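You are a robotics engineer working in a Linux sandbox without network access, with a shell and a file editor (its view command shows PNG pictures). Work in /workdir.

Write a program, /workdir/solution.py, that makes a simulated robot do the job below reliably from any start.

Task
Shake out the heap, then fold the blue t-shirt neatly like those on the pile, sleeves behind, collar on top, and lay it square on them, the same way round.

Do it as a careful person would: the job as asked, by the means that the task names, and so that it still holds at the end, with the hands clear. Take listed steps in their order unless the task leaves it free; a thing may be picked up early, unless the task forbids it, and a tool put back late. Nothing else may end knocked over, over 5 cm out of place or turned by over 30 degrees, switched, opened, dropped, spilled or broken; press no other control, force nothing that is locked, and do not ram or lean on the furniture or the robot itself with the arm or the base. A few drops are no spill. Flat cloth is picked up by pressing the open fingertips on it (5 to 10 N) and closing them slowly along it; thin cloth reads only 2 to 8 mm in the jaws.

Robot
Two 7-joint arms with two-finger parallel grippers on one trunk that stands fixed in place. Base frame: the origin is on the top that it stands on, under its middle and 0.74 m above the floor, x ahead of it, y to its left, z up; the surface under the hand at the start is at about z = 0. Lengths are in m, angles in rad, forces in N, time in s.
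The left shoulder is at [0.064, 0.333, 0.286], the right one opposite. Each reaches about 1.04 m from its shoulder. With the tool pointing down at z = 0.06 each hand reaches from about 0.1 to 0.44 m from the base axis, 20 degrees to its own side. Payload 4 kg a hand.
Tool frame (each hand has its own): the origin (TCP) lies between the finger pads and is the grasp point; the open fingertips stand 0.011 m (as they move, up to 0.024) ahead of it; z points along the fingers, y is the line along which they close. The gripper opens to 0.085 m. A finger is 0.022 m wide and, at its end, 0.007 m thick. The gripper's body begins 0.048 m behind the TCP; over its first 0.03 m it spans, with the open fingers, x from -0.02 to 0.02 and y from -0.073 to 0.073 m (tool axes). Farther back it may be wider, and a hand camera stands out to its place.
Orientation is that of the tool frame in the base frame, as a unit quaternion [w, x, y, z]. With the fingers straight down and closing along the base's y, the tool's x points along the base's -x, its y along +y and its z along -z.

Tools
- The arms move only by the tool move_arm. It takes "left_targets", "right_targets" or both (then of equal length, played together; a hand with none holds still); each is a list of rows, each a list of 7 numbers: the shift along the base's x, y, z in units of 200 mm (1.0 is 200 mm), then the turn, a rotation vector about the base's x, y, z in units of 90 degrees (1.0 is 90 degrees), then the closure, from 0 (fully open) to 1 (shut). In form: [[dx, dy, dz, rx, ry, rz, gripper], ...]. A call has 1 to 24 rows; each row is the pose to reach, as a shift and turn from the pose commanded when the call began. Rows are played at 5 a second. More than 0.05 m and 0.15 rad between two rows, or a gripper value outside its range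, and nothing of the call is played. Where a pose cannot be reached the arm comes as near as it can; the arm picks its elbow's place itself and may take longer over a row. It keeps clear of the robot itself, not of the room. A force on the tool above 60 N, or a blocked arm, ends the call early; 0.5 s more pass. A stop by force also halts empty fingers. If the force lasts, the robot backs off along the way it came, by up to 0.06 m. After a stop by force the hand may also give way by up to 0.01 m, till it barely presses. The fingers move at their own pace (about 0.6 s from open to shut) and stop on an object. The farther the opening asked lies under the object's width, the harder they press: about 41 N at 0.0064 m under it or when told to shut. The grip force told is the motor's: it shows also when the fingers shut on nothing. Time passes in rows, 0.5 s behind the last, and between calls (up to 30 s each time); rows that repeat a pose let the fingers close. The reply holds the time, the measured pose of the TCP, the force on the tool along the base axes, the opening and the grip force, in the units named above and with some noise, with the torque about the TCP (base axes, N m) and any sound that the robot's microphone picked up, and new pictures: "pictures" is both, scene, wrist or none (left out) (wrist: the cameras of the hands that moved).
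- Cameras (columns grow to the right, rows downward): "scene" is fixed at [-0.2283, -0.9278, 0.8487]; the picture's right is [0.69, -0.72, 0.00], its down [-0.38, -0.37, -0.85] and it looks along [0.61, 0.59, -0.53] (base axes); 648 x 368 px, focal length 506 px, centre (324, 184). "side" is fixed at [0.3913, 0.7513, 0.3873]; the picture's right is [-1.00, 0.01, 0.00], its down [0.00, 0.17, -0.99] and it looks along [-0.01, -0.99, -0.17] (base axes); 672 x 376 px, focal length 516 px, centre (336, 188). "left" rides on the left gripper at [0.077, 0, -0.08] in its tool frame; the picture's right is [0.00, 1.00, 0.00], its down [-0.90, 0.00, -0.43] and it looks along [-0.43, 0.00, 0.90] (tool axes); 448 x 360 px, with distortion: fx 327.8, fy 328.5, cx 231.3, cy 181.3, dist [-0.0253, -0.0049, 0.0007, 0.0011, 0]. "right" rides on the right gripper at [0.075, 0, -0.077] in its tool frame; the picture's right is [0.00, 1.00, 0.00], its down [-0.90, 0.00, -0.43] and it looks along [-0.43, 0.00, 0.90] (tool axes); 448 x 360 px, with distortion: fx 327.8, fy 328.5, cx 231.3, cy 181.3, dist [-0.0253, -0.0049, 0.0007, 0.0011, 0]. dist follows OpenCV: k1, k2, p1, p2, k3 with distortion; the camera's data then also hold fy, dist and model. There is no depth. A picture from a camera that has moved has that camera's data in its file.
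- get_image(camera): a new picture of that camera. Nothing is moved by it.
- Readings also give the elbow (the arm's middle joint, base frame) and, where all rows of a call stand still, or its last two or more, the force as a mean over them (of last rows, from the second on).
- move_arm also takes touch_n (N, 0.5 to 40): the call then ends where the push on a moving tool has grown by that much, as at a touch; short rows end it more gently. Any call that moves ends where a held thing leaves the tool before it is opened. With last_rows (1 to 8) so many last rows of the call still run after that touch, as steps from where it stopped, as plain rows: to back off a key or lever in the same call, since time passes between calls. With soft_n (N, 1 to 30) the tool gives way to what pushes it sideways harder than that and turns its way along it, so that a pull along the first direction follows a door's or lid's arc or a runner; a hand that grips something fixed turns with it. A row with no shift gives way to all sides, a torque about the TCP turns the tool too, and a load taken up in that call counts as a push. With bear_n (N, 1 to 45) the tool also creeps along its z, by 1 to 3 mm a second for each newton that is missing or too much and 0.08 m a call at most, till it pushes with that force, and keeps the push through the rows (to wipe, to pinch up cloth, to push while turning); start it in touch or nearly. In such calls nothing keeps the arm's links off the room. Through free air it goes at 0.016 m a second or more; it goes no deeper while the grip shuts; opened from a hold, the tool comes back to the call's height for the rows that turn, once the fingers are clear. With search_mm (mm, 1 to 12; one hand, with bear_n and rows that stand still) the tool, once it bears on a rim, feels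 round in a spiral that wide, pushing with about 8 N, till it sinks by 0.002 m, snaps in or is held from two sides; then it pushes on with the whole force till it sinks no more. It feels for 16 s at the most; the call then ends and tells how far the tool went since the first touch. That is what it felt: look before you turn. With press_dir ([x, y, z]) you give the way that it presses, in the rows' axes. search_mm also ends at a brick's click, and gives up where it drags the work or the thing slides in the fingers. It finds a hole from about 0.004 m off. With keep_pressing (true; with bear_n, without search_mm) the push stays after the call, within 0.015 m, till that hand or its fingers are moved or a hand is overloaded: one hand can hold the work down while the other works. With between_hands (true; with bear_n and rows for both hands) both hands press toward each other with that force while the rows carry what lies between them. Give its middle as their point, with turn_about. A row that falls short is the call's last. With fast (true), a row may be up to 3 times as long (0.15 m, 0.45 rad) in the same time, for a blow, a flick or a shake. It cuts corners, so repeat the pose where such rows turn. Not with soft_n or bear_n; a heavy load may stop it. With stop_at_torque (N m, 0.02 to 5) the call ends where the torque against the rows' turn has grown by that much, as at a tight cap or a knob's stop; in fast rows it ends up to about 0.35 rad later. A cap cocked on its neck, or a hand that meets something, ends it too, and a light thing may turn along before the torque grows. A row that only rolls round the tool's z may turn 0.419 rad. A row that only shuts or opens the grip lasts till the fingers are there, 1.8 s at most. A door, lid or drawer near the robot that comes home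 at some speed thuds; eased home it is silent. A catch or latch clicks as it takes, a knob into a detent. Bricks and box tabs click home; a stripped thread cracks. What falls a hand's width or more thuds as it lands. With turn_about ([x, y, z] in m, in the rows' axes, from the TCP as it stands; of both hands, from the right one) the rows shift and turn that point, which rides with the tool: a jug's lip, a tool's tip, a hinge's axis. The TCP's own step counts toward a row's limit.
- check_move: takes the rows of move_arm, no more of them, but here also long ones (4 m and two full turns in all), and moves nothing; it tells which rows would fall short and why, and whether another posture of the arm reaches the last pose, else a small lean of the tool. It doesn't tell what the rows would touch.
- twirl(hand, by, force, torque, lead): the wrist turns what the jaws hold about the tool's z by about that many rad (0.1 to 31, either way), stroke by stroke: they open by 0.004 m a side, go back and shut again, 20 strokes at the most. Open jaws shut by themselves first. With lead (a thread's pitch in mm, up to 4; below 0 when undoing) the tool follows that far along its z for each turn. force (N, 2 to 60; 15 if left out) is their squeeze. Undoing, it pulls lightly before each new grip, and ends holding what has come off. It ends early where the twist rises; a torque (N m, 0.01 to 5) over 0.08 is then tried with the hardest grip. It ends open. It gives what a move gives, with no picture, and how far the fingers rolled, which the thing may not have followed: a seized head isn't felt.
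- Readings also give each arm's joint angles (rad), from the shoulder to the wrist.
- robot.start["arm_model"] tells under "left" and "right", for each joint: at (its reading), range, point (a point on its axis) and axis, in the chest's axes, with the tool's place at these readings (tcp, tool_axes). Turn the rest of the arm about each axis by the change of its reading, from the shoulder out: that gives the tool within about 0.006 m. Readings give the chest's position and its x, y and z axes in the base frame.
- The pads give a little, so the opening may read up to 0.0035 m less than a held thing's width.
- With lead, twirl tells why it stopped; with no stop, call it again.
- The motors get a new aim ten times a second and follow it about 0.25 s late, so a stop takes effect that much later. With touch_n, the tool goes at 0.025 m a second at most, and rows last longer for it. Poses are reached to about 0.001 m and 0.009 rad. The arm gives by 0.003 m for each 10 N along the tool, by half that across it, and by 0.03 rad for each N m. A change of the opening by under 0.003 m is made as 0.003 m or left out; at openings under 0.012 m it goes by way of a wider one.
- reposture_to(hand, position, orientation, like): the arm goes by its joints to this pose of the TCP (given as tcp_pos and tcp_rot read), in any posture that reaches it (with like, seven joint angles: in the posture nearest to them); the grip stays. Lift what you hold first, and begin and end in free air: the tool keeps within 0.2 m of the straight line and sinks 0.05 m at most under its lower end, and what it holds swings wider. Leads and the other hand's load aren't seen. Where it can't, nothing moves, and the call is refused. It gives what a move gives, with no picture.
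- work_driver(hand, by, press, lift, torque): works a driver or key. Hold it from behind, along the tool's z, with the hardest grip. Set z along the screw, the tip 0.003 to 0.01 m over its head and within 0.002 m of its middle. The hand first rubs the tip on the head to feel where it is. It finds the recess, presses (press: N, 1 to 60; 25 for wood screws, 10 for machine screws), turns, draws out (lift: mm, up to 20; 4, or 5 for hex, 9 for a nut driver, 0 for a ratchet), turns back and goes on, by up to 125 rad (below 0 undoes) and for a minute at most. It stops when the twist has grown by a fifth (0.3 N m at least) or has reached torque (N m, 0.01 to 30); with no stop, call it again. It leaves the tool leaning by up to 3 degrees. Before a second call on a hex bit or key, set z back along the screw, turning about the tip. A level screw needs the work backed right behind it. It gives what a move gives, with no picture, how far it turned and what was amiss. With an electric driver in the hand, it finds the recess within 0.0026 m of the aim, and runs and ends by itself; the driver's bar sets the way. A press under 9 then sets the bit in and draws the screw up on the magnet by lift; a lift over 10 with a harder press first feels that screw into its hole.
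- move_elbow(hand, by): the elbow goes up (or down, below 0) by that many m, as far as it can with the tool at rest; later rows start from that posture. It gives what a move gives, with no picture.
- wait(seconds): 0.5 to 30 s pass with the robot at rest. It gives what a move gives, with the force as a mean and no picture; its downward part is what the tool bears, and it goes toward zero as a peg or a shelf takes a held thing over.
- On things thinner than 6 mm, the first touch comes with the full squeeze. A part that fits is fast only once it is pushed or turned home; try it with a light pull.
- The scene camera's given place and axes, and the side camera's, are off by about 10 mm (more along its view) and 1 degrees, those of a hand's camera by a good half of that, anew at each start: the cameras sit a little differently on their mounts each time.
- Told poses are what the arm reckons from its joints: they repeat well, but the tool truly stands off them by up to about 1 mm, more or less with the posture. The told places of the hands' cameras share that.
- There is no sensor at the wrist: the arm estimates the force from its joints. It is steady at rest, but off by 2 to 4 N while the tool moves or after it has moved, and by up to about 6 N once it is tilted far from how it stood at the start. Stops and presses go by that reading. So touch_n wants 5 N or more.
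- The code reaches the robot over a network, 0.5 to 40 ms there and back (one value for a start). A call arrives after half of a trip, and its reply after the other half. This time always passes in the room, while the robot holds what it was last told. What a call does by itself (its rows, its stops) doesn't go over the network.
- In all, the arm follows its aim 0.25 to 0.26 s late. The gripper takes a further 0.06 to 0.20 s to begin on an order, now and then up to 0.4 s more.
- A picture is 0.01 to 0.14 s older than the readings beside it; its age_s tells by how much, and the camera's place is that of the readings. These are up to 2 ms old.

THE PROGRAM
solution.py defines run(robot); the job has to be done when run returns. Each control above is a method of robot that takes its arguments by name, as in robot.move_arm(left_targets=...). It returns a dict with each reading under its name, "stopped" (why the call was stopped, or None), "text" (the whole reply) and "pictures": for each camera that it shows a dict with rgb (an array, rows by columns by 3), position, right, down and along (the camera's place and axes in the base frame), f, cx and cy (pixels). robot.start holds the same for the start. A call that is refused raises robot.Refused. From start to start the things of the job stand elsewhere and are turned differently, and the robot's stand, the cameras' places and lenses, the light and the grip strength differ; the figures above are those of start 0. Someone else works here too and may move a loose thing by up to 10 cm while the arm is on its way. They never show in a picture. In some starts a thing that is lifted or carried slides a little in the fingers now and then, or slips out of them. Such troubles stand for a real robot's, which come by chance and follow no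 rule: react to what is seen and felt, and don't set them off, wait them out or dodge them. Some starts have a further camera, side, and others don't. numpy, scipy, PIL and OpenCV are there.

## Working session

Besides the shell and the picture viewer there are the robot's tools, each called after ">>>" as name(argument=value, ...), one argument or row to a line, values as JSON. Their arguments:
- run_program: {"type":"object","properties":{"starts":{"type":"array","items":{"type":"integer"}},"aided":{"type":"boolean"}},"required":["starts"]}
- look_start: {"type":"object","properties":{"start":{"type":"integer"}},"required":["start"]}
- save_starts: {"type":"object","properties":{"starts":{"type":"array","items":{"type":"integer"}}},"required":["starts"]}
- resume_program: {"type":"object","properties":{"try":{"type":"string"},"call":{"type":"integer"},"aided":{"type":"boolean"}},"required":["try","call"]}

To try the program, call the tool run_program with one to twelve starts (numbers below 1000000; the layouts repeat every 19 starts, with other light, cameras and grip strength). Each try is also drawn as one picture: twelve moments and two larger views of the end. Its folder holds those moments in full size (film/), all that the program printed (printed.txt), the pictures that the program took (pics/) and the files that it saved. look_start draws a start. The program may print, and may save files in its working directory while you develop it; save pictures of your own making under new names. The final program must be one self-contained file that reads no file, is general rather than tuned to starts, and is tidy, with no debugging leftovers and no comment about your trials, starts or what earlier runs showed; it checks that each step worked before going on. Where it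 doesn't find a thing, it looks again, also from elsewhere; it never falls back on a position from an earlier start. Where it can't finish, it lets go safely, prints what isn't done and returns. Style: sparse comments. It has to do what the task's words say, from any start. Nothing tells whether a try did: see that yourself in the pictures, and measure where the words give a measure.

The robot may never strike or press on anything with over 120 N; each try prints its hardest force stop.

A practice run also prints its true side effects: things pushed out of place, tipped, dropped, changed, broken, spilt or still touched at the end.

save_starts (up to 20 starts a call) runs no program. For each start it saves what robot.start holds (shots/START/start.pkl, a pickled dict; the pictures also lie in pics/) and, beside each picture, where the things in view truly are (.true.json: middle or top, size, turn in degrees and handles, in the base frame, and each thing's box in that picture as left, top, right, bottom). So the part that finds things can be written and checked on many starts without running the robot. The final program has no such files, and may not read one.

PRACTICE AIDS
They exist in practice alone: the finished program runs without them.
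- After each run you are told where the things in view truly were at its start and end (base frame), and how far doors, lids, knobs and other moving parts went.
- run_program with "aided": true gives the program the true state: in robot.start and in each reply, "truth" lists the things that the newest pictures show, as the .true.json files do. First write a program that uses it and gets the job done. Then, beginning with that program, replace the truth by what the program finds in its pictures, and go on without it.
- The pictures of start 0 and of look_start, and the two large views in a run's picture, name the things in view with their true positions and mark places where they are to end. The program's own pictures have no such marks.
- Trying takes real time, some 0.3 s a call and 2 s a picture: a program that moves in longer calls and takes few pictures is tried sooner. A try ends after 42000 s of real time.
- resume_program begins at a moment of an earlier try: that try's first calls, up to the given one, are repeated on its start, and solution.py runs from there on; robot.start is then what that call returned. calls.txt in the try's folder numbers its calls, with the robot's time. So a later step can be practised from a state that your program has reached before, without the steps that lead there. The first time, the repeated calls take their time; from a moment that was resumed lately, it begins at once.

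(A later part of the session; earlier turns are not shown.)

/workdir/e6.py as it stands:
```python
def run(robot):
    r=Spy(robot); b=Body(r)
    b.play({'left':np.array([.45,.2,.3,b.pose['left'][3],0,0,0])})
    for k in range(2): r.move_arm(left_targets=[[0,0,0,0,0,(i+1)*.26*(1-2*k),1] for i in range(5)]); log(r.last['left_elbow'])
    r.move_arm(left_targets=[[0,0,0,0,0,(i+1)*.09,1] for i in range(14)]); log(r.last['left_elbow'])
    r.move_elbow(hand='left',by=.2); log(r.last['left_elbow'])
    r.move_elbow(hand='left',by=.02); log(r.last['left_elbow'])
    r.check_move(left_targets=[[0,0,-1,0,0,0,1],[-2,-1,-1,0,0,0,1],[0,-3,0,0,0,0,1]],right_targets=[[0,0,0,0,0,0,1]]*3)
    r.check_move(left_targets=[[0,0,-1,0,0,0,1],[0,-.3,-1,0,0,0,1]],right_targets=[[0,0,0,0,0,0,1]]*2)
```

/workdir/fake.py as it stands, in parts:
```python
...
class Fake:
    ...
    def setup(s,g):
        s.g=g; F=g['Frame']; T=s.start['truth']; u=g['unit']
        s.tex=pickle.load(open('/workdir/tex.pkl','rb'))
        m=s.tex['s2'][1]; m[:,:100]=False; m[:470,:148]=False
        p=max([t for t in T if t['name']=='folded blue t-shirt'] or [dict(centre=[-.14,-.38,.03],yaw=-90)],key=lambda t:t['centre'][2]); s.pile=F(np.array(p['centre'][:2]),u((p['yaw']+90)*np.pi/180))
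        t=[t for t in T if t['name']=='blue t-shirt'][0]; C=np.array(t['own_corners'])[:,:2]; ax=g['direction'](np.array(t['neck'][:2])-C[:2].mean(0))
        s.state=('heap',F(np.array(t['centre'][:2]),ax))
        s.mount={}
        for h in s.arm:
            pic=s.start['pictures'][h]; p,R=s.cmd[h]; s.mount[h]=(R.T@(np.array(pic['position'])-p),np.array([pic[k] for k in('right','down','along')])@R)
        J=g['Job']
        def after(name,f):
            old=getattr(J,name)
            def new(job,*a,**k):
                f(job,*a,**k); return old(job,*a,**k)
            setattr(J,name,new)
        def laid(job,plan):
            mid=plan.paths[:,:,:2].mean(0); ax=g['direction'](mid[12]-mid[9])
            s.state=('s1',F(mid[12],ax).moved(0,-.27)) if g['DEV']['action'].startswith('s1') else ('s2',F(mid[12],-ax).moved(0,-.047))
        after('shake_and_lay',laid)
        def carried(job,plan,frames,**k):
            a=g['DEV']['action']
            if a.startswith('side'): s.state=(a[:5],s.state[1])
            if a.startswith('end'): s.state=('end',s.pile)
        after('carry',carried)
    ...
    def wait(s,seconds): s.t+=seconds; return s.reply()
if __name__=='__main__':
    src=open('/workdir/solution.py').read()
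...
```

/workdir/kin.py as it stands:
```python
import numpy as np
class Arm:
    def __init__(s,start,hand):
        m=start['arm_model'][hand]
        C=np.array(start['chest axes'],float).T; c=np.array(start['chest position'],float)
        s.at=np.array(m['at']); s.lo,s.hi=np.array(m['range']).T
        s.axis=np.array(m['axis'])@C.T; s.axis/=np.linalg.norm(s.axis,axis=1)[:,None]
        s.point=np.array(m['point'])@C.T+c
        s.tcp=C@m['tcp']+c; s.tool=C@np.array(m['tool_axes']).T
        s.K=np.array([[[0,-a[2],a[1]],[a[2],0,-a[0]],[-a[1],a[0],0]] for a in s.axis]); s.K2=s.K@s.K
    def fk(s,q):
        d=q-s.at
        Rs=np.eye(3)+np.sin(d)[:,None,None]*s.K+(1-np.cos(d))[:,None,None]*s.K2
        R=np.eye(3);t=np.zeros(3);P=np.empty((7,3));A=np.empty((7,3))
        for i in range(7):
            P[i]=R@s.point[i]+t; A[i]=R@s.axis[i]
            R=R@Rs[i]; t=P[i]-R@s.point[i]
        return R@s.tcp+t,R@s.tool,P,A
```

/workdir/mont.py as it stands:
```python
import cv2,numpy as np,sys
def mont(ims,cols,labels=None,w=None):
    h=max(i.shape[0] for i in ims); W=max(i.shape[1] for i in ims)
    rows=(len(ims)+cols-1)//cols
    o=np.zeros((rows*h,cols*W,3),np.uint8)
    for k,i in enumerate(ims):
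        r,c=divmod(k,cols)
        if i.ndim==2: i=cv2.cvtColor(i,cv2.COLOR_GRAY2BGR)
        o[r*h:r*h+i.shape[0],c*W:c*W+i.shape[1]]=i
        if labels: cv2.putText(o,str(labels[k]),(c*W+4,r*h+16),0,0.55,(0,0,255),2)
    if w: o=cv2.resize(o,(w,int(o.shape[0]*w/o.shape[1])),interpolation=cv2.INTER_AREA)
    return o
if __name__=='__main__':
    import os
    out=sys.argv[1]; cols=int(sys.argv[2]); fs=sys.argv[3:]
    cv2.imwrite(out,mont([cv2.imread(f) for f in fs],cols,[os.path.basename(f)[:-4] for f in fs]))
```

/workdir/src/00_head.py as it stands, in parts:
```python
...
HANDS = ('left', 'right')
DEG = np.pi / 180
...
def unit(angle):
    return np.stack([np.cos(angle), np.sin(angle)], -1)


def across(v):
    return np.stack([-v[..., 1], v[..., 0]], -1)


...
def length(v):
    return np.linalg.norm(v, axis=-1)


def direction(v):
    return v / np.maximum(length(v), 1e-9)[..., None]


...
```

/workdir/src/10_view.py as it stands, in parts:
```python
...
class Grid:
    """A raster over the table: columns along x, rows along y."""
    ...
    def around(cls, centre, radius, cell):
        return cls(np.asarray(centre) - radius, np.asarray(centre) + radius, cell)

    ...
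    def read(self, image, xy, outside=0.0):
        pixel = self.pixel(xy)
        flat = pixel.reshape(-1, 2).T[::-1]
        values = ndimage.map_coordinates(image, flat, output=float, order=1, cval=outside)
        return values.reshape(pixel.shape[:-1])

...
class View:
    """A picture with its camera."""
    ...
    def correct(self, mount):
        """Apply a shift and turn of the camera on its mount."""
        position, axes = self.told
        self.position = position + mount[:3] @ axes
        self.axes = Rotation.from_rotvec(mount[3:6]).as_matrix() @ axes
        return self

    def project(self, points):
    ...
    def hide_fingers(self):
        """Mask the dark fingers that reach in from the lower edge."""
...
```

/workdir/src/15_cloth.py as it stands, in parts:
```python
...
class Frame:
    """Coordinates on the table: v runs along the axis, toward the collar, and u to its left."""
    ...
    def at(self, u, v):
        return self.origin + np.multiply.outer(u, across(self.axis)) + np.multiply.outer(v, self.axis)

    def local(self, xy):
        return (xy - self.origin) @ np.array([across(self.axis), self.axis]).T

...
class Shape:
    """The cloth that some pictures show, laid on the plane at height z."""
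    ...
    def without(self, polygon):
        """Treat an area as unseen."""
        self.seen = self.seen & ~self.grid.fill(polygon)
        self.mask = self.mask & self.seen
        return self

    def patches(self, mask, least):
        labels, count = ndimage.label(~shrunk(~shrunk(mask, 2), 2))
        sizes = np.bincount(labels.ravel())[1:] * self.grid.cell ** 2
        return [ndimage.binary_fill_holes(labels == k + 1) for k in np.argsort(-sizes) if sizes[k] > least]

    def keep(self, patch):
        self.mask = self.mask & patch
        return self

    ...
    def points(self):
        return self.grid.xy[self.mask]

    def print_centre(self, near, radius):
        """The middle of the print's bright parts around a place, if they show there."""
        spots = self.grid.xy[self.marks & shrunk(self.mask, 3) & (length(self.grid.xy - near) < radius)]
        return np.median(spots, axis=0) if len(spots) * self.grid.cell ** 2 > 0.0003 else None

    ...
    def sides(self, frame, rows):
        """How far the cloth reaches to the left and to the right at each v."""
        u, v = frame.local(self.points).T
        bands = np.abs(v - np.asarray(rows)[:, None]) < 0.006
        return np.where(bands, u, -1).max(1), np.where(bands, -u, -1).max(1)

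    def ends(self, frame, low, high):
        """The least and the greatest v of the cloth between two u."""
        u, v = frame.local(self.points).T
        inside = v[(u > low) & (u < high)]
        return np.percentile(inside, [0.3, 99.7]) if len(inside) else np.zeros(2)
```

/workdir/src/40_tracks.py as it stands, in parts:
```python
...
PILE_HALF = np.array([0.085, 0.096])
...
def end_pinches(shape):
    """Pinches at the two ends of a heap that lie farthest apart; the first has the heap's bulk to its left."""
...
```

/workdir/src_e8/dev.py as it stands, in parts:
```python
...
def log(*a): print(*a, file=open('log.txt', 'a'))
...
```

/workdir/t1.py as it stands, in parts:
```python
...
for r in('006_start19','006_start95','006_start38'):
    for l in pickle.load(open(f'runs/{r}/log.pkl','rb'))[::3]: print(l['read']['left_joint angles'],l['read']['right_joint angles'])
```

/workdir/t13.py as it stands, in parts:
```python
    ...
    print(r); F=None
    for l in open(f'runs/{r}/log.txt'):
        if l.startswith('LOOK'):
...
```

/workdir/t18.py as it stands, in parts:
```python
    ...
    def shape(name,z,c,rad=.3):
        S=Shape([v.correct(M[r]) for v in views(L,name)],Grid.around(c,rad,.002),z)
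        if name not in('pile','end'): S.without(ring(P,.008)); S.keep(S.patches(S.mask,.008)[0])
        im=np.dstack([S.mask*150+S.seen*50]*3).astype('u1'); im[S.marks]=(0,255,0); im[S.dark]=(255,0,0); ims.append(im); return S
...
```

View /workdir/v/a.png

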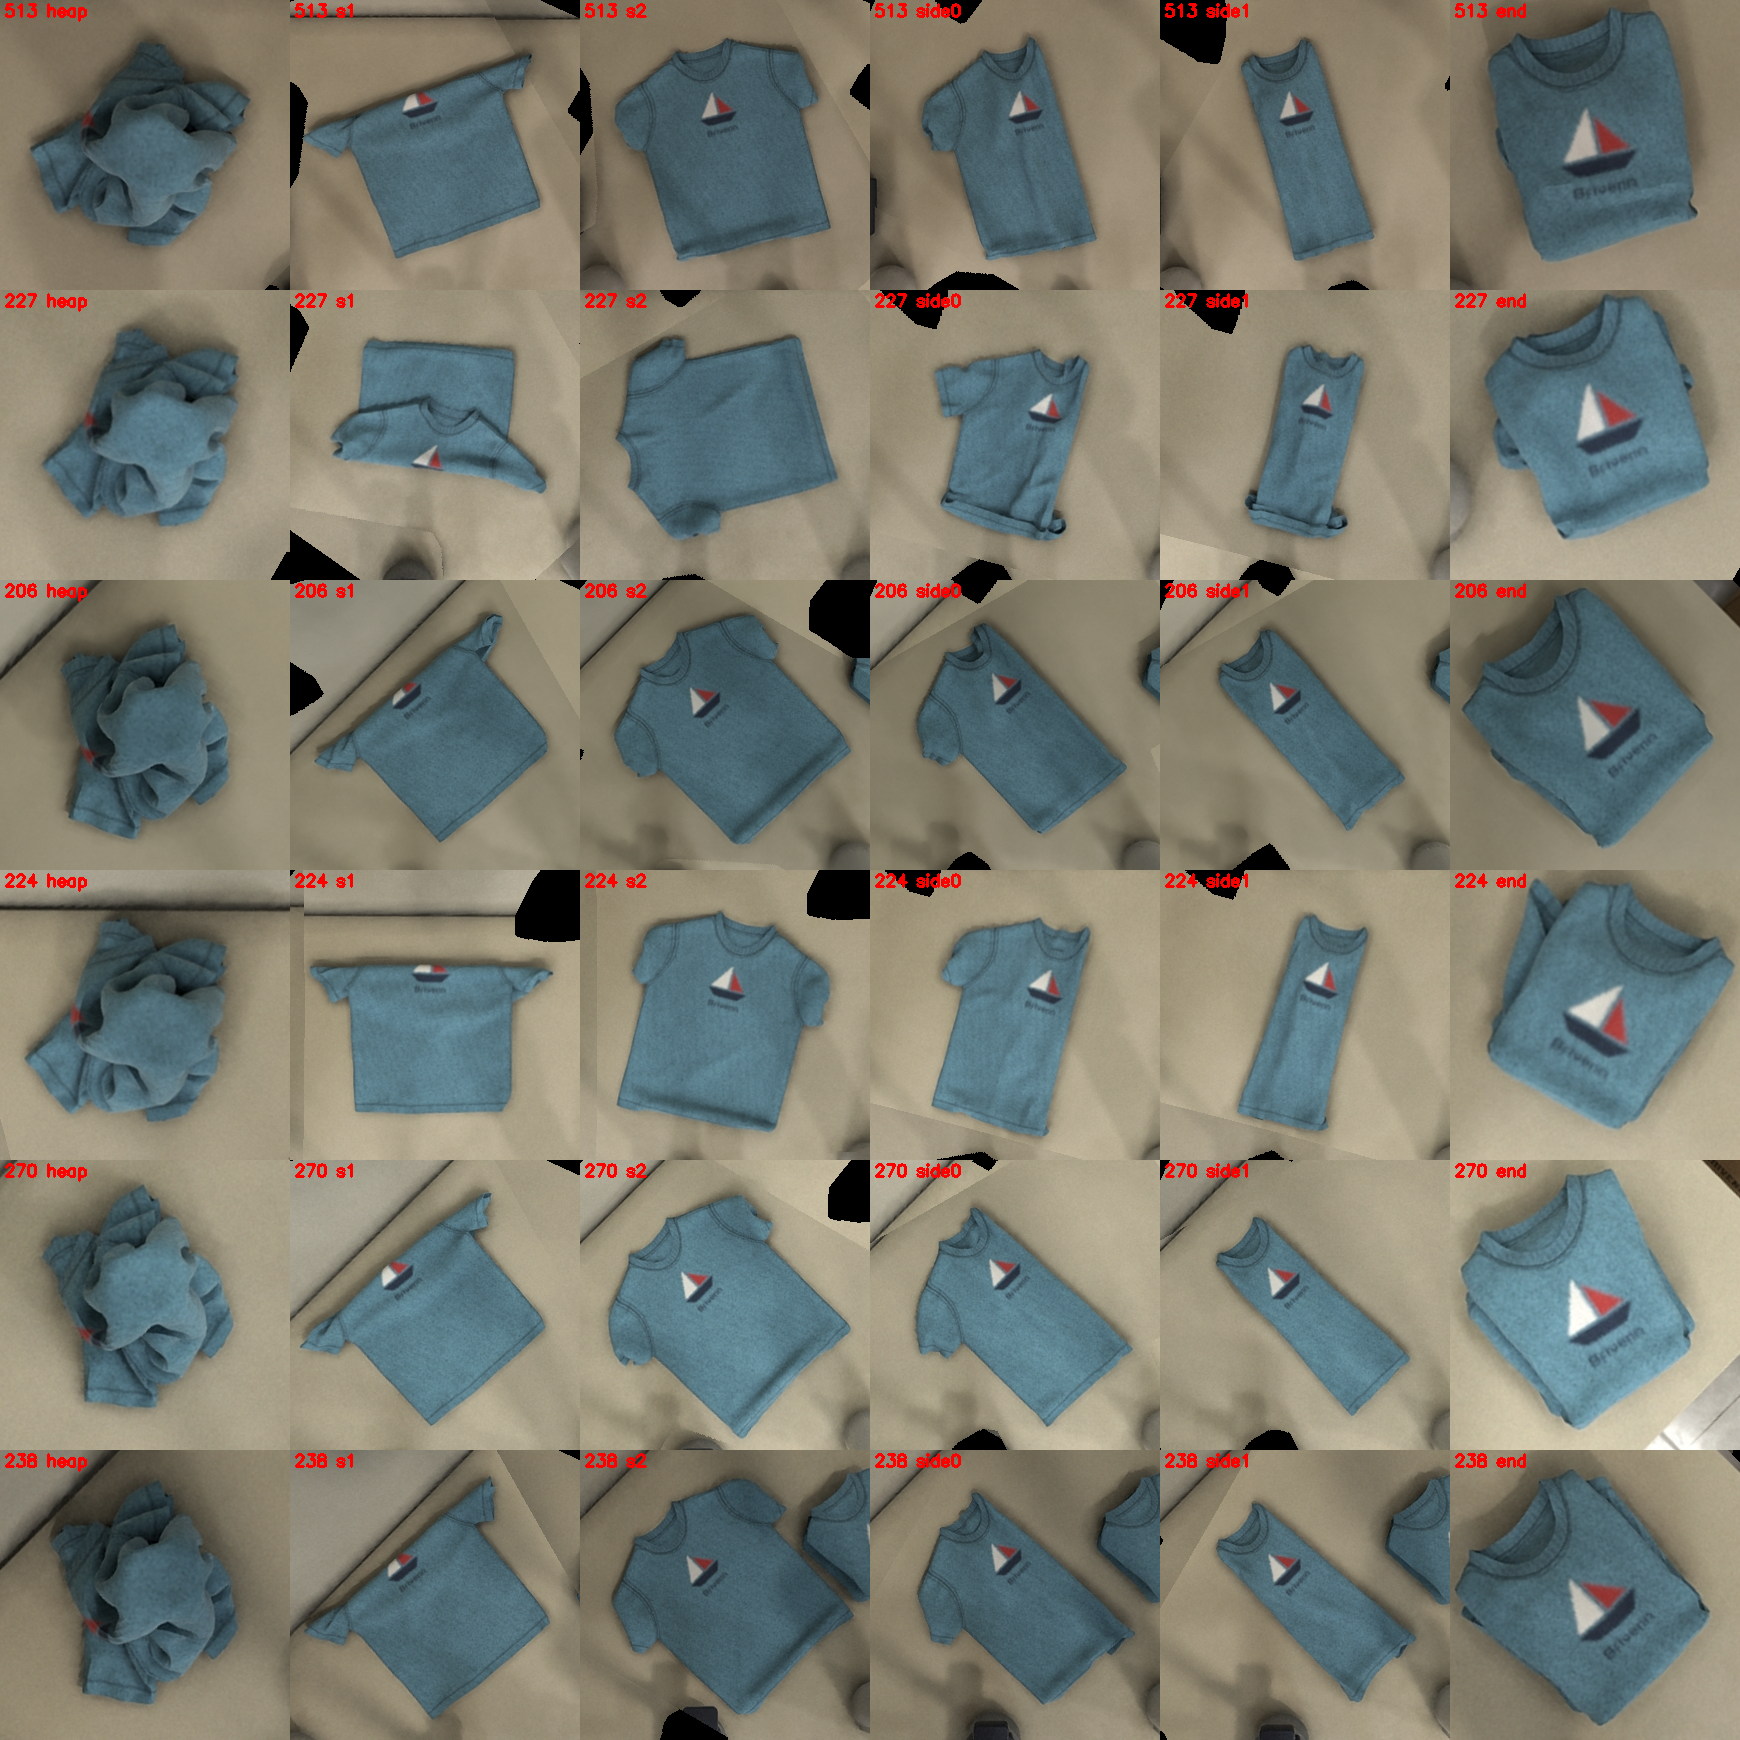

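```bash
cd /workdir; cat > lib.py <<'E'
import sys,pickle,glob,re,time
exec(''.join(open(f).read() for f in sorted(glob.glob('/workdir/src/[0-5]*.py'))))
from mont import mont
A=np.array; np.set_printoptions(precision=3,suppress=True,linewidth=220)
def load(r): return pickle.load(open(f'/workdir/runs/{r}/log.pkl','rb'))
def calls(r): return pickle.load(open(f'/workdir/runs/{r}/calls.pkl','rb'))
def sid(r): return int(r.split('start')[1].split('_')[0])
def start(r): return pickle.load(open(f'/workdir/shots/{sid(r)%19}/start.pkl','rb'))
def mount(r):
    if r.startswith('012'): return pickle.load(open('/workdir/mounts.pkl','rb'))[r]
    m=[l for l in open(f'/workdir/runs/{r}/log.txt') if l.startswith(('SEEN','PILE'))]
    return A(list(map(float,re.findall(r'\[([^\[\]]*)\]',m[-1])[-1].split()))) if m else np.zeros(6)
def views(r,name,L=None): return [View(l['pic']).correct(mount(r)).hide_fingers() for l in L or load(r) if l['name']==name and l['cam']=='right']
def shirt(L,name): return [t for l in L if l['name']==name for t in l['truth'] or [] if t['name']=='blue t-shirt'][0]
def pile(L):
    p=max([t for l in L for t in l['truth'] or [] if t['name']=='folded blue t-shirt'][:4],key=lambda t:t['centre'][2]); return Frame(A(p['centre'][:2]),unit((p['yaw']+90)*DEG))
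def runs(*b): return sorted(r.split('/')[-1] for k in b for r in glob.glob('/workdir/runs/%03d_*'%k))
WALLS=pickle.load(open('/workdir/walls.pkl','rb'))
E
python3 - <<'E'
from lib import *
from kin import Arm as K
for r in runs(13):
    n,o=WALLS[sid(r)%19]; C=calls(r); k={h:K(start(r),h) for h in HANDS}
    d=A([[o-A(c[2][h+'_elbow'])[:2]@n for h in HANDS] for c in C])
    j=d[:,0].argmin(); print(r,'min elbow-wall',d.min(0),j,C[j][0],C[j][2]['left_elbow'],[l.split('array')[1][:45] for l in open(f'runs/{r}/log.txt') if l.startswith('SURVEY')])
r='013_start235'; n,o=WALLS[7]; print(n,o)
for c in calls(r):
    if 214<c[2]['time_s']<225:
        p,R,P,ax=K(start(r),'left').fk(A(c[2]['left_joint angles'])); print(c[0],c[2]['time_s'],c[2]['left_elbow'],o-P[:,:2]@n,c[2]['left_joint angles'],c[1].get('like') and np.round(c[1]['like'],2),c[2]['text'].split('\n')[-3:] if c[2]['stopped'] else '')
for r in runs(12,13):
    L=load(r); V=views(r,'heap',L)
    if not V: continue
    t=shirt(L,'heap'); c=A(t['centre'][:2]); g=Grid.around(c,.2,.002); S=Shape(V[:2],g,.005); P=pile(L)
    S.without(P.at(*((PILE_HALF+.012)*[[1,1],[1,-1],[-1,-1],[-1,1]]).T)); S.keep(S.patches(S.mask,.006)[0]); e=end_pinches(S)[:,:2]
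    C=A(t['own_corners'])[:,:2]; 
    if length(e[0]-C[3])>length(e[1]-C[3]): e=e[::-1]; flip='FLIP'
    else: flip=''
    ax=across(direction(e[0]-e[1])); v=(S.points-e[0])@ax; m=(S.grid.xy[S.marks&S.mask]-e[0])@ax
    hull=cv2.convexHull(S.points.astype('f4'))[:,0]
    print(r,'mean %.1f'%(v.mean()*1e3),'ext',(np.percentile(v,[.5,99.5])*1e3).round(),'skew %.1f'%(np.cbrt(np.mean(v**3))*1e3),'marks',len(m),np.median(m)*1e3 if len(m) else '', 'span %.0f'%(length(e[0]-e[1])*1e3),flip)
E
```

```text
013_start201 min elbow-wall [0.104 0.371] 52 move_arm [0.0599, 0.4231, 0.6961] ['([0.713, 0.701]), np.float64(0.45)) []\n']
013_start206 min elbow-wall [0.107 0.313] 36 move_arm [0.247, 0.2341, 0.65] ['([0.719, 0.695]), np.float64(0.453)) []\n']
013_start207 min elbow-wall [0.123 0.554] 14 move_arm [0.0459, 0.3901, 0.7019] []
013_start224 min elbow-wall [0.267 0.277] 119 move_arm [0.3689, 0.3031, 0.5699] ['([ 1.   , -0.009]), np.float64(0.657)) [[np.f']
013_start227 min elbow-wall [0.211 0.301] 137 move_arm [0.4181, 0.3871, 0.4992] ['([1., 0.]), np.float64(0.639)) []\n']
013_start229 min elbow-wall [0.094 0.396] 29 move_arm [0.0631, 0.423, 0.6959] []
013_start231 min elbow-wall [0.289 0.317] 51 move_arm [0.3561, 0.3132, 0.584] ['([1.   , 0.017]), np.float64(0.651)) []\n']
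013_start235 min elbow-wall [0.069 0.327] 120 reposture_to [0.2632, 0.2721, 0.6499] ['([0.707, 0.707]), np.float64(0.453)) [[np.flo']
013_start238 min elbow-wall [0.126 0.305] 38 move_arm [0.0413, 0.4209, 0.696] ['([0.707, 0.707]), np.float64(0.456)) []\n']
013_start240 min elbow-wall [0.1   0.394] 1 reposture_to [0.18, 0.2861, 0.6871] []
013_start270 min elbow-wall [0.091 0.347] 51 move_arm [0.2582, 0.2541, 0.6489] ['([0.701, 0.713]), np.float64(0.45)) []\n']
013_start513 min elbow-wall [0.334 0.28 ] 110 move_arm [0.3149, 0.129, 0.5529] ['([1.   , 0.009]), np.float64(0.642)) []\n']
[0.713 0.701] 0.447
move_arm 214.2 [0.1392, 0.2469, 0.691] [0.173 0.167 0.165 0.174 0.125 0.097 0.151] [0.859, 0.269, 0.367, 2.122, -0.808, 0.717, 1.7] None 
move_arm 215.9 [0.21, 0.2041, 0.658] [0.173 0.167 0.155 0.154 0.116 0.093 0.168] [0.728, 0.482, 0.202, 2.056, -1.04, 0.73, 2.117] None 
reposture_to 219.1 [0.2632, 0.2721, 0.6499] [0.173 0.168 0.113 0.069 0.09  0.097 0.172] [0.307, 0.531, -0.387, 2.037, -0.641, 0.524, 1.759] [0.58 0.48 0.   2.05 0.   0.42 1.24] ['hardest press of base, trunk or arm so far: 32 N', 'stops so far: 1', 'stopped (left hand): the arm was blocked (upper arm on something outside); the commanded pose is now the measured one']
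move_elbow 220.3 [0.243, 0.2459, 0.6549] [0.173 0.168 0.128 0.101 0.101 0.098 0.172] [0.459, 0.503, -0.178, 2.044, -0.803, 0.593, 1.908] None 
move_arm 222.4 [0.302, 0.228, 0.6148] [0.173 0.168 0.114 0.072 0.091 0.098 0.173] [0.421, 0.675, -0.237, 2.086, -1.009, 0.428, 2.196] None ['hardest press of base, trunk or arm so far: 32 N', 'stops so far: 2', 'stopped in row 4 (left hand): the arm was blocked (upper arm on something outside); the commanded pose is now the measured one']
move_arm 223.8 [0.293, 0.229, 0.6209] [0.173 0.168 0.116 0.077 0.093 0.098 0.173] [0.431, 0.653, -0.222, 2.084, -0.986, 0.45, 2.162] None 
move_arm 224.7 [0.224, 0.2461, 0.664] [0.173 0.168 0.135 0.115 0.105 0.098 0.172] [0.504, 0.456, -0.115, 2.026, -0.792, 0.658, 1.89] None 
012_start195 mean 16.5 ext [-77. 106.] skew 45.7 marks 0  span 192 
012_start198 mean 2.5 ext [-86.  92.] skew 27.1 marks 0  span 199 FLIP
012_start200 mean 18.0 ext [-80. 112.] skew 48.5 marks 0  span 206 
012_start202 mean 19.3 ext [-78. 112.] skew 49.3 marks 0  span 198 
012_start205 mean 18.5 ext [-79. 111.] skew 48.7 marks 0  span 200 
012_start208 mean 18.1 ext [-80. 111.] skew 48.3 marks 0  span 197 
012_start210 mean 16.9 ext [-77. 107.] skew 46.2 marks 0  span 193 
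012_start216 mean 18.0 ext [-81. 113.] skew 48.8 marks 0  span 205 
012_start251 mean 18.6 ext [-80. 113.] skew 49.4 marks 0  span 207 
012_start456 mean 17.7 ext [-78. 108.] skew 47.2 marks 0  span 194 
012_start475 mean 18.0 ext [-80. 111.] skew 48.3 marks 0  span 201 
012_start494 mean 18.7 ext [-81. 113.] skew 49.3 marks 0  span 201 
013_start201 mean 6.6 ext [-84.  97.] skew 34.5 marks 0  span 195 
013_start206 mean 18.2 ext [-77. 108.] skew 47.4 marks 0  span 194 
013_start224 mean 19.2 ext [-82. 114.] skew 50.2 marks 0  span 205 
013_start227 mean 6.9 ext [-85.  98.] skew 35.4 marks 0  span 196 
013_start231 mean 18.1 ext [-81. 111.] skew 48.4 marks 0  span 202 
013_start235 mean 16.4 ext [-78. 107.] skew 45.9 marks 0  span 195 
013_start238 mean 17.6 ext [-81. 111.] skew 47.8 marks 0  span 203 
013_start270 mean 17.3 ext [-79. 110.] skew 47.3 marks 0  span 199 
013_start513 mean 17.5 ext [-80. 111.] skew 47.9 marks 0  span 201 
```

```bash
cd /workdir; cat > t21.py <<'E'
from lib import *
ims=[];lab=[]
for r in sys.argv[1:]:
    L=load(r); P=pile(L)
    for cam in('scene','side'):
      for name in('endup','endheld','end'):
        S=[l for l in L if l['name']==name and l['cam']==cam]
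        if not S: continue
        v=View(S[-1]['pic']); q3=np.append(P.at(0,.03),.11); q=v.project(q3); R=.2*v.focal[0]/np.linalg.norm(q3-v.position); k=150/R
        if not(0<q[0]<v.rgb.shape[1] and 0<q[1]<v.rgb.shape[0]-10): continue
        ims.append(cv2.warpAffine(v.rgb[:,:,::-1].copy(),np.array([[k,0,150-k*q[0]],[0,k,150-k*q[1]]]),(300,300),flags=cv2.INTER_CUBIC)); lab.append(r[9:]+' '+name+' '+cam)
cv2.imwrite('v/a.png',mont(ims,6,lab))
E
python3 t21.py $(for s in 513 227 206 224 270 238 201 231; do echo 013_start$s; done)
cat > t22.py <<'E'
from lib import *
np.set_printoptions(precision=0)
def sh(V,c,z,P=None):
    S=Shape(V,Grid.around(c,.3,.002),z)
    if P: S.without(P.at(*((PILE_HALF+.012)*[[1,1],[1,-1],[-1,-1],[-1,1]]).T))
    return S.keep(S.patches(S.mask,.006)[0])
def frames(r):
    return [Frame(A(list(map(float,m[1].split()))),unit(float(m[2])*DEG)) for l in open(f'runs/{r}/log.txt') for m in [re.match(r'FRAME \[(.*)\] (\S+)',l)] if m]
if __name__=='__main__':
  for r in sys.argv[1:]:
    L=load(r); P=pile(L); F=frames(r); rows=A([.02,.1,.186,.27,.33])
    if len(F)<3: continue
    print(r)
    for name,f in(('side0',F[1]),('side1',F[2])):
        S=sh(views(r,name,L),f.at(0,.19),.01,P); l,rr=S.sides(f,rows); print('  ',name,'L',l*1e3,'R',rr*1e3,'W',(l+rr)*1e3,'ends',S.ends(f,-.07,-.03)*1e3,S.ends(f,.03,.07)*1e3)
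    V=views(r,'end',L)
    if V:
        S=sh(V,P.origin,.055); l,rr=S.sides(P,A([-.08,-.04,0,.04,.07])); print('   end   L',l*1e3,'R',rr*1e3,'W',(l+rr)*1e3,'ends',S.ends(P,-.02,.02)*1e3,S.ends(P,-.1,.1)*1e3,'print',P.local(S.print_centre(P.origin,.08))*1e3)
E
python3 t22.py $(for s in 513 227 206 224 270 238 201 231; do echo 013_start$s; done)
```

```text
013_start513
   side0 L [140. 144. 146. 190. 171.] R [61. 62. 61. 60. 58.] W [202. 207. 207. 250. 229.] ends [ -2. 382.] [  5. 381.]
   side1 L [73. 68. 66. 65. 67.] R [77. 76. 73. 73. 74.] W [150. 144. 139. 139. 140.] ends [  5. 383.] [  4. 384.]
   end   L [79. 80. 89. 82. 82.] R [77. 82. 86. 88. 87.] W [156. 162. 175. 170. 168.] ends [-109.   89.] [-110.   96.] print [  3. -14.]
013_start227
   side0 L [-1000.   143.   146.   207.   162.] R [-1000.    59.    57.    59.    55.] W [-2000.   202.   204.   265.   217.] ends [ 44. 385.] [ 43. 379.]
   side1 L [-1000.    80.    74.    75.    78.] R [-1000.    65.    63.    66.    64.] W [-2000.   145.   138.   141.   142.] ends [ 40. 382.] [ 42. 380.]
   end   L [ 77.  79. 103.  91.  87.] R [76. 78. 89. 82. 79.] W [154. 157. 191. 173. 166.] ends [-106.   82.] [-106.   88.] print [ 3. -8.]
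013_start206
   side0 L [138. 144. 144. 198. 170.] R [59. 57. 57. 57. 55.] W [197. 201. 201. 255. 225.] ends [  5. 379.] [ 11. 380.]
   side1 L [74. 72. 72. 73. 73.] R [68. 66. 67. 69. 69.] W [141. 138. 139. 142. 142.] ends [ 11. 381.] [ 10. 383.]
   end   L [78. 82. 88. 85. 77.] R [72. 78. 82. 86. 86.] W [150. 160. 170. 172. 163.] ends [-103.   89.] [-102.   92.] print [ -7. -10.]
013_start224
   side0 L [146. 145. 145. 184. 162.] R [70. 61. 60. 58. 55.] W [216. 206. 204. 242. 217.] ends [ -4. 383.] [ -2. 378.]
   side1 L [86. 81. 76. 72. 73.] R [79. 63. 59. 56. 54.] W [165. 144. 134. 128. 127.] ends [  4. 383.] [ -2. 381.]
   end   L [ 78.  92. 102. 114.  79.] R [76. 78. 81. 84. 84.] W [154. 169. 182. 198. 163.] ends [-104.   88.] [-104.   95.] print [ -5. -13.]
013_start270
   side0 L [144. 145. 144. 213. 163.] R [64. 63. 59. 56. 51.] W [208. 208. 204. 269. 214.] ends [ -0. 381.] [  5. 378.]
   side1 L [79. 77. 69. 68. 66.] R [66. 64. 58. 56. 54.] W [146. 141. 127. 125. 120.] ends [  4. 381.] [  3. 379.]
   end   L [74. 80. 87. 89. 76.] R [74. 76. 80. 89. 93.] W [148. 156. 167. 178. 169.] ends [-98.  89.] [-97.  94.] print [ -3. -10.]
013_start238
   side0 L [141. 145. 144. 194. 163.] R [63. 64. 62. 58. 53.] W [205. 208. 207. 252. 217.] ends [ -3. 382.] [ 11. 379.]
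   side1 L [87. 81. 78. 72. 68.] R [76. 72. 65. 61. 58.] W [163. 153. 143. 133. 126.] ends [  4. 383.] [  4. 382.]
   end   L [78. 79. 85. 88. 88.] R [75. 78. 85. 88. 85.] W [153. 157. 170. 175. 173.] ends [-103.   88.] [-103.   93.] print [ -3. -11.]
013_start201
   side0 L [145. 144. 143. 188. 165.] R [63. 62. 61. 63. 60.] W [208. 205. 204. 251. 225.] ends [  1. 377.] [ 12. 378.]
   side1 L [74. 74. 71. 68. 65.] R [77. 74. 68. 67. 65.] W [151. 149. 139. 135. 130.] ends [  4. 381.] [  5. 381.]
   end   L [74. 77. 80. 84. 80.] R [74. 79. 84. 89. 91.] W [148. 156. 163. 172. 170.] ends [-101.   84.] [-100.   90.] print [ -5. -11.]
013_start231
   side0 L [145. 145. 145. 192. 170.] R [64. 63. 64. 63. 61.] W [209. 208. 209. 255. 231.] ends [ -3. 377.] [  2. 379.]
   side1 L [77. 73. 69. 69. 68.] R [72. 65. 64. 63. 62.] W [149. 138. 132. 132. 129.] ends [  1. 378.] [ -1. 379.]
   end   L [75. 76. 76. 79. 73.] R [76. 77. 83. 86. 85.] W [151. 154. 159. 165. 157.] ends [-108.   82.] [-108.   89.] print [ -4. -20.]
```

View /workdir/v/a.png

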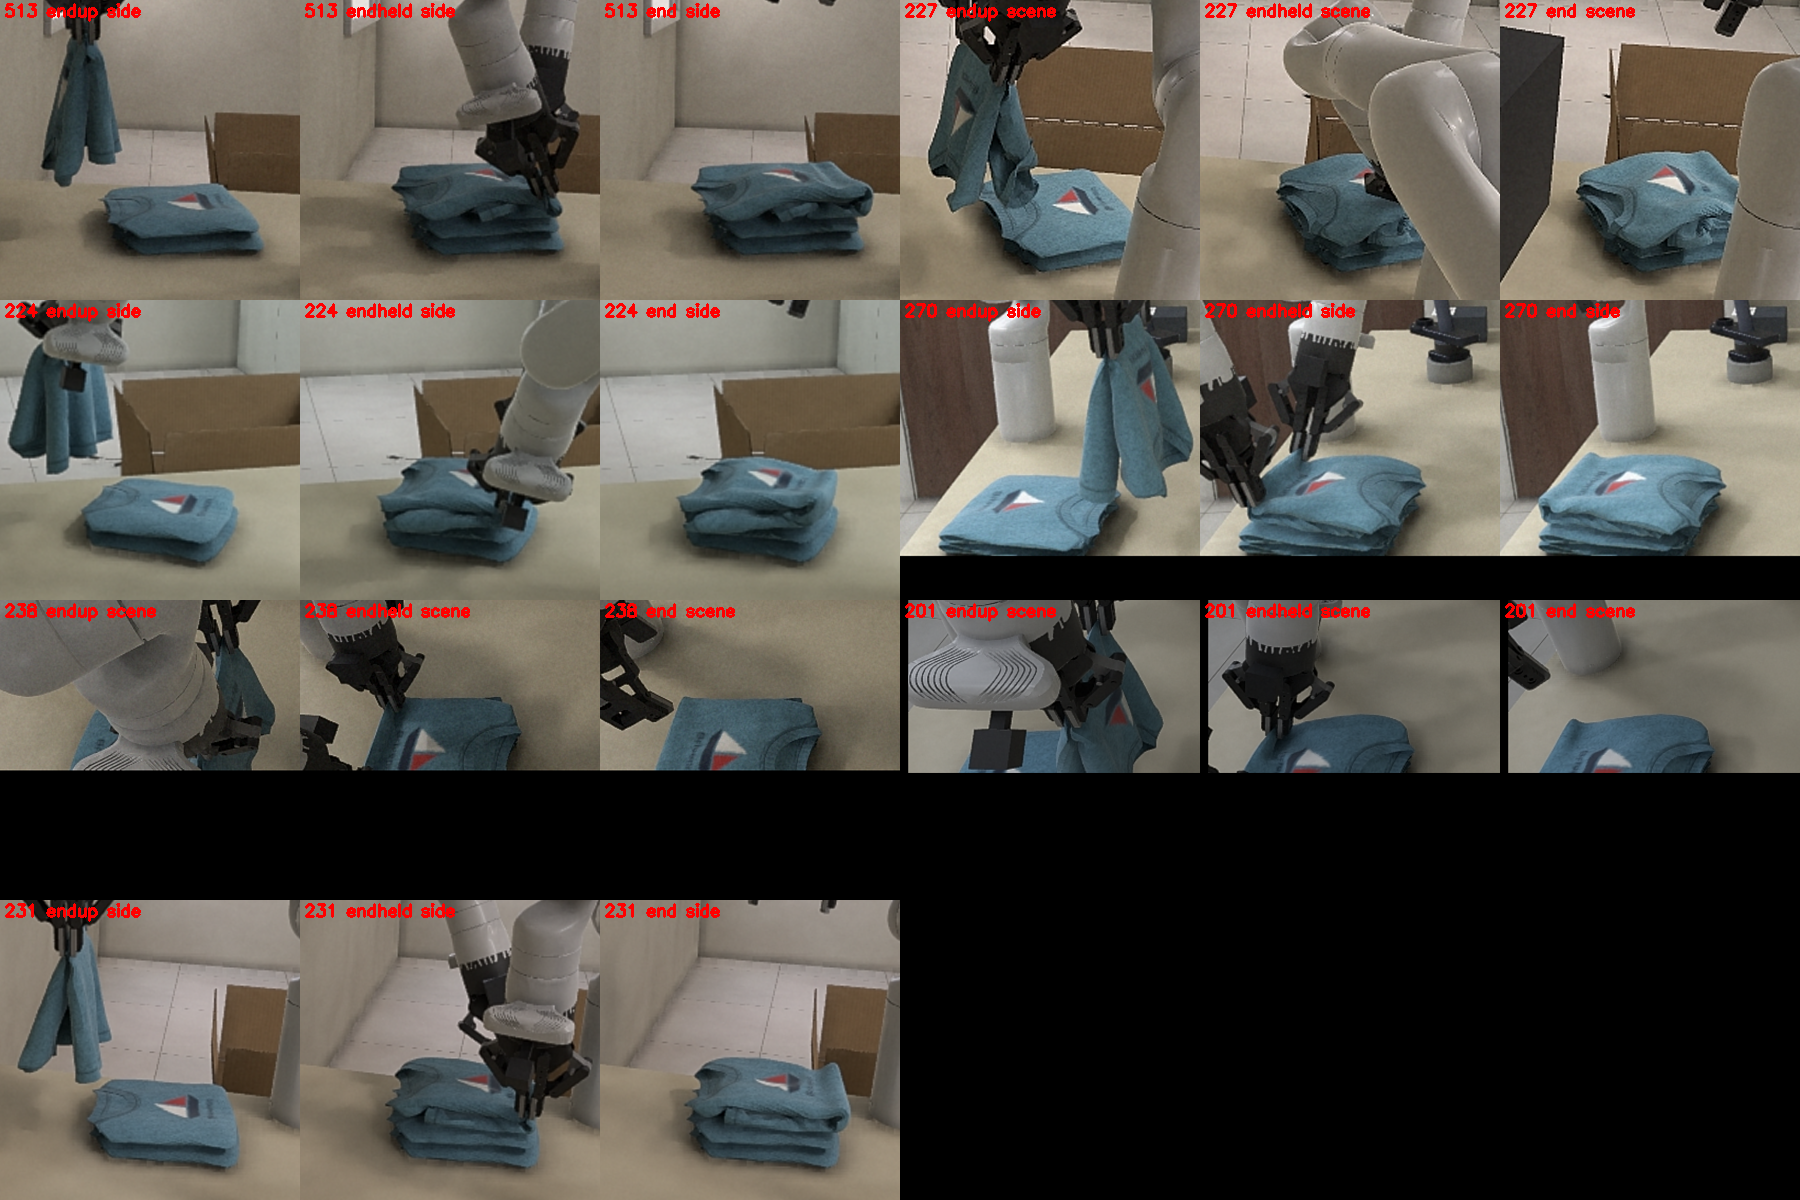

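```bash
cd /workdir; python3 - <<'E'
from lib import *
from kin import Arm as K
st=start('013_start235')
for h in HANDS:
    a=Arm(st,h); k=K(st,h); print(a.sense,a.limits)
    for q in (A([.4,.6,0,1.9,-.8,.5,2.0]),A([-.4,.3,0,1.5,.5,1.2,-2.6])):
        p,R,P,ax=k.fk(q); az=a.sense*q[0]
        F=Rotation.from_euler('ZY',[az,q[1]+q[3]]); print(q[4:],(F.inv()*Rotation.from_matrix(R)).as_euler('ZYZ'))
# flip cue
for r in runs(12,13):
    L=load(r); V=views(r,'heap',L)
    if not V: continue
    t=shirt(L,'heap'); c=A(t['centre'][:2]); g=Grid.around(c,.2,.002); P=pile(L); C=A(t['own_corners'])[:,:2]; out=[]
    for VV in (V[:2],V[:1],V[1:2]):
        S=Shape(VV,g,.005); S.without(P.at(*((PILE_HALF+.012)*[[1,1],[1,-1],[-1,-1],[-1,1]]).T)); S.keep(S.patches(S.mask,.006)[0]); e=end_pinches(S)[:,:2]
        if length(e[0]-C[3])>length(e[1]-C[3]): e=e[::-1]
        o=[]
        for rad in(.001,.03,.045):
            m=A([S.points[length(S.points-x)<rad+.002].mean(0) for x in e]); ax=across(direction(m[0]-m[1])); o.append((S.points.mean(0)-m[0])@ax*1e3)
        out.append(np.round(o))
    print(r,*out)
E
grep -A14 'ACTION s1$' runs/013_start513/log.txt | cut -c1-200 | tail -8;  grep -A19 'ACTION s1$' runs/013_start238/log.txt | cut -c1-200 | tail -11
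```

```text
-1.0 [3.054 2.199 3.054 2.531 3.054 2.042 3.054]
[-0.8  0.5  2. ] [-0.8    0.5   -1.141]
[ 0.5  1.2 -2.6] [0.5   1.2   0.541]
1.0 [3.054 2.199 3.054 2.531 3.054 2.042 3.054]
[-0.8  0.5  2. ] [0.8   0.5   1.141]
[ 0.5  1.2 -2.6] [-0.5    1.2   -0.542]
012_start195 [17. 15. 11.] [18. 16. 12.] [18. 16. 12.]
012_start198 [2. 4. 4.] [2. 4. 4.] [17. 16. 12.]
012_start200 [18. 17. 13.] [18. 17. 13.] [18. 17. 13.]
012_start202 [19. 17. 13.] [17. 16. 12.] [19. 17. 13.]
012_start205 [19. 17. 13.] [19. 17. 13.] [6. 7. 7.]
012_start208 [18. 17. 13.] [2. 4. 5.] [6. 7. 7.]
012_start210 [17. 16. 12.] [16. 15. 11.] [17. 16. 12.]
012_start216 [18. 17. 13.] [19. 18. 14.] [19. 17. 13.]
012_start251 [19. 17. 13.] [19. 18. 14.] [18. 16. 13.]
012_start456 [18. 16. 12.] [18. 16. 12.] [18. 16. 12.]
012_start475 [18. 17. 13.] [18. 17. 13.] [18. 17. 13.]
012_start494 [19. 18. 14.] [19. 18. 14.] [19. 18. 14.]
013_start201 [7. 7. 7.] [17. 16. 12.] [7. 7. 8.]
013_start206 [18. 17. 13.] [18. 17. 13.] [18. 16. 12.]
013_start224 [19. 18. 14.] [20. 18. 14.] [8. 8. 9.]
013_start227 [7. 7. 8.] [3. 4. 5.] [7. 7. 8.]
013_start231 [18. 17. 13.] [2. 4. 5.] [7. 7. 8.]
013_start235 [16. 15. 11.] [17. 16. 12.] [17. 15. 11.]
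013_start238 [18. 17. 13.] [18. 17. 13.] [18. 17. 13.]
013_start270 [17. 16. 12.] [17. 16. 12.] [18. 16. 12.]
013_start513 [18. 16. 13.] [18. 17. 13.] [19. 17. 13.]
#46 t=76.5 move_arm r5 1.9s/41 fast | l [0.11  0.172 0.365] F[-1 -2 -2] w0.0035 q[ 1.3 -0.4  0.   1.9  0.   1.6 -0.1] | r [ 0.253 -0.222  0.364] F[1 0 0] w0.0044 q[ 0.1 -0.2 -0.3  1.9 -0.1  1.5 -1.6] 
#47 t=78.8 move_arm r8 2.3s/43 | l [0.326 0.251 0.139] F[-1 -1 -1] w0.0035 q[ 0.8  0.2  0.6  2.3 -0.2  0.7  1.2] | r [ 0.471 -0.143  0.139] F[0 0 1] w0.0044 q[ 0.3  0.5 -0.2  1.7  0.2  0.9 -1.8] 
#48 t=80.7 move_arm r3 1.9s/46 | l [0.41  0.281 0.036] F[ 0 -2  0] w0.0035 q[ 0.4  0.6  0.4  2.2 -0.5  0.4  1.6] | r [ 0.554 -0.114  0.037] F[0 0 1] w0.0044 q[ 0.3  0.9 -0.2  1.5  0.2  0.8 -1.8] 
#49 t=82.0 move_arm r3 1.3s/25 | l [0.411 0.281 0.037] F[ 0 -1  0] w0.0348 q[ 0.4  0.6  0.4  2.2 -0.5  0.4  1.6] | r [ 0.554 -0.113  0.038] F[1 0 1] w0.0356 q[ 0.3  0.9 -0.2  1.5  0.2  0.8 -1.8] 
#50 t=83.7 move_arm r2 1.7s/13 | l [0.411 0.281 0.117] F[-1  0  0] w0.0348 q[ 0.6  0.4  0.5  2.1 -0.3  0.7  1.4] | r [ 0.553 -0.113  0.115] F[1 0 2] w0.0356 q[ 0.3  0.7 -0.2  1.4  0.2  1.  -1.8] 
#51 t=87.5 move_arm r8 3.8s/9 | l [0.383 0.316 0.4  ] F[ 0 -1 -2] w0.0048 q[0.8 0.  0.8 1.6 0.  1.6 0.1] | r [ 0.411 -0.024  0.415] F[ 0 -1  2] w0.0796 q[ 0.6  0.4 -0.3  1.   0.2  1.8 -1.9] 
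#52 t=90.3 reposture r0 2.8s/6 | l [0.384 0.316 0.399] F[ 0  0 -3] w0.0048 q[ 0.5  0.   0.5  1.6 -0.   1.6  0.1] 
#53 t=91.5 move_arm r1 1.2s/3 | l [0.38  0.32  0.434] F[-1 -3 -1] w0.0000 q[0.5 0.  0.5 1.4 0.  1.7 0. ] | r [ 0.393 -0.017  0.451] F[ 1 -2  1] w0.0851 q[ 0.7  0.4 -0.3  0.9  0.2  1.9 -1.9] 
#45 t=71.5 move_arm r8 2.4s/45 | l [0.216 0.224 0.139] F[-1 -2  0] w0.0037 q[0.8 0.1 0.  2.4 0.2 0.7 0. ] | r [ 0.486 -0.094  0.139] F[-1  0  0] w0.0041 q[ 0.7  0.6  0.3  1.6 -0.2  0.9 -1.2] 
#46 t=72.7 move_arm r3 1.2s/32 | l [0.284 0.277 0.035] F[ 0 -1  1] w0.0037 q[ 0.8  0.6  0.3  2.5  0.5  0.3 -0.1] | r [ 0.554 -0.037  0.035] F[-1  1  0] w0.0041 q[ 0.7  0.9  0.3  1.4 -0.3  0.9 -1.2] 
#47 t=74.2 move_arm r3 1.5s/30 | l [0.284 0.277 0.041] F[-1 -2 -1] w0.0357 q[ 0.8  0.5  0.3  2.5  0.4  0.3 -0.1] | r [ 0.554 -0.037  0.037] F[0 0 0] w0.0347 q[ 0.7  0.9  0.3  1.4 -0.3  0.9 -1.2] 
#48 t=75.2 move_arm r2 1.0s/11 | l [0.283 0.278 0.115] F[ 1  0 -1] w0.0357 q[ 0.9  0.3  0.3  2.4  0.4  0.6 -0.1] | r [ 0.554 -0.037  0.117] F[ 0  1 -1] w0.0347 q[ 0.7  0.8  0.3  1.3 -0.2  1.1 -1.2] 
#49 t=78.5 move_arm r10 3.3s/8 | l [0.053 0.111 0.434] F[ 1 -2  0] w0.0000 q[ 1.3 -0.2 -0.2  1.6 -0.   1.7  0.1] | r [ 0.355 -0.016  0.451] F[0 1 1] w0.0853 q[ 1.1  0.3  0.4  1.  -0.   1.8 -1.8] 
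#51 t=81.4 move_arm r8 2.9s/8 | l [0.053 0.111 0.434] F[ 1 -2  0] w0.0000 q[ 1.3 -0.2 -0.2  1.6 -0.   1.7  0.1] | r [0.329 0.003 0.451] F[0 1 2] w0.0853 q[ 1.1  0.2  0.2  1.2  0.1  1.6 -1. ] 
#52 t=83.3 move_arm r7 1.9s/5 | l [0.053 0.111 0.434] F[ 1 -2  0] w0.0000 q[ 1.3 -0.2 -0.2  1.6 -0.   1.7  0.1] | r [0.308 0.018 0.45 ] F[1 1 2] w0.0853 q[ 1.   0.1  0.1  1.4  0.   1.4 -0. ] 
#53 t=84.0 move_arm r1 0.7s/2 | l [0.053 0.111 0.434] F[ 1 -2  0] w0.0000 q[ 1.3 -0.2 -0.2  1.6 -0.   1.7  0.1] | r [0.306 0.019 0.451] F[-1  1  0] w0.0853 q[ 1.   0.1  0.1  1.4 -0.   1.4  0.1] 
SEEN cpu 0.3 [0.334 0.056] area 0.0856 [ 0.    -0.004 -0.    -0.002  0.002  0.   ]
LOOK s1 [[0.133, 0.075, 0.007], [0.31, -0.142, 0.01], [0.567, -0.029, 0.008], [0.297, 0.29, 0.007]] [0.368, 0.075, 0.003] 0.72 0.024 [[0.579, -0.033, 0.009], [0.299, 0.307, 0.009], [0.133, 0.075, 0.00
FIT OPEN_OUTLINE [ 0.468 -0.129] 125.9 0.60
```

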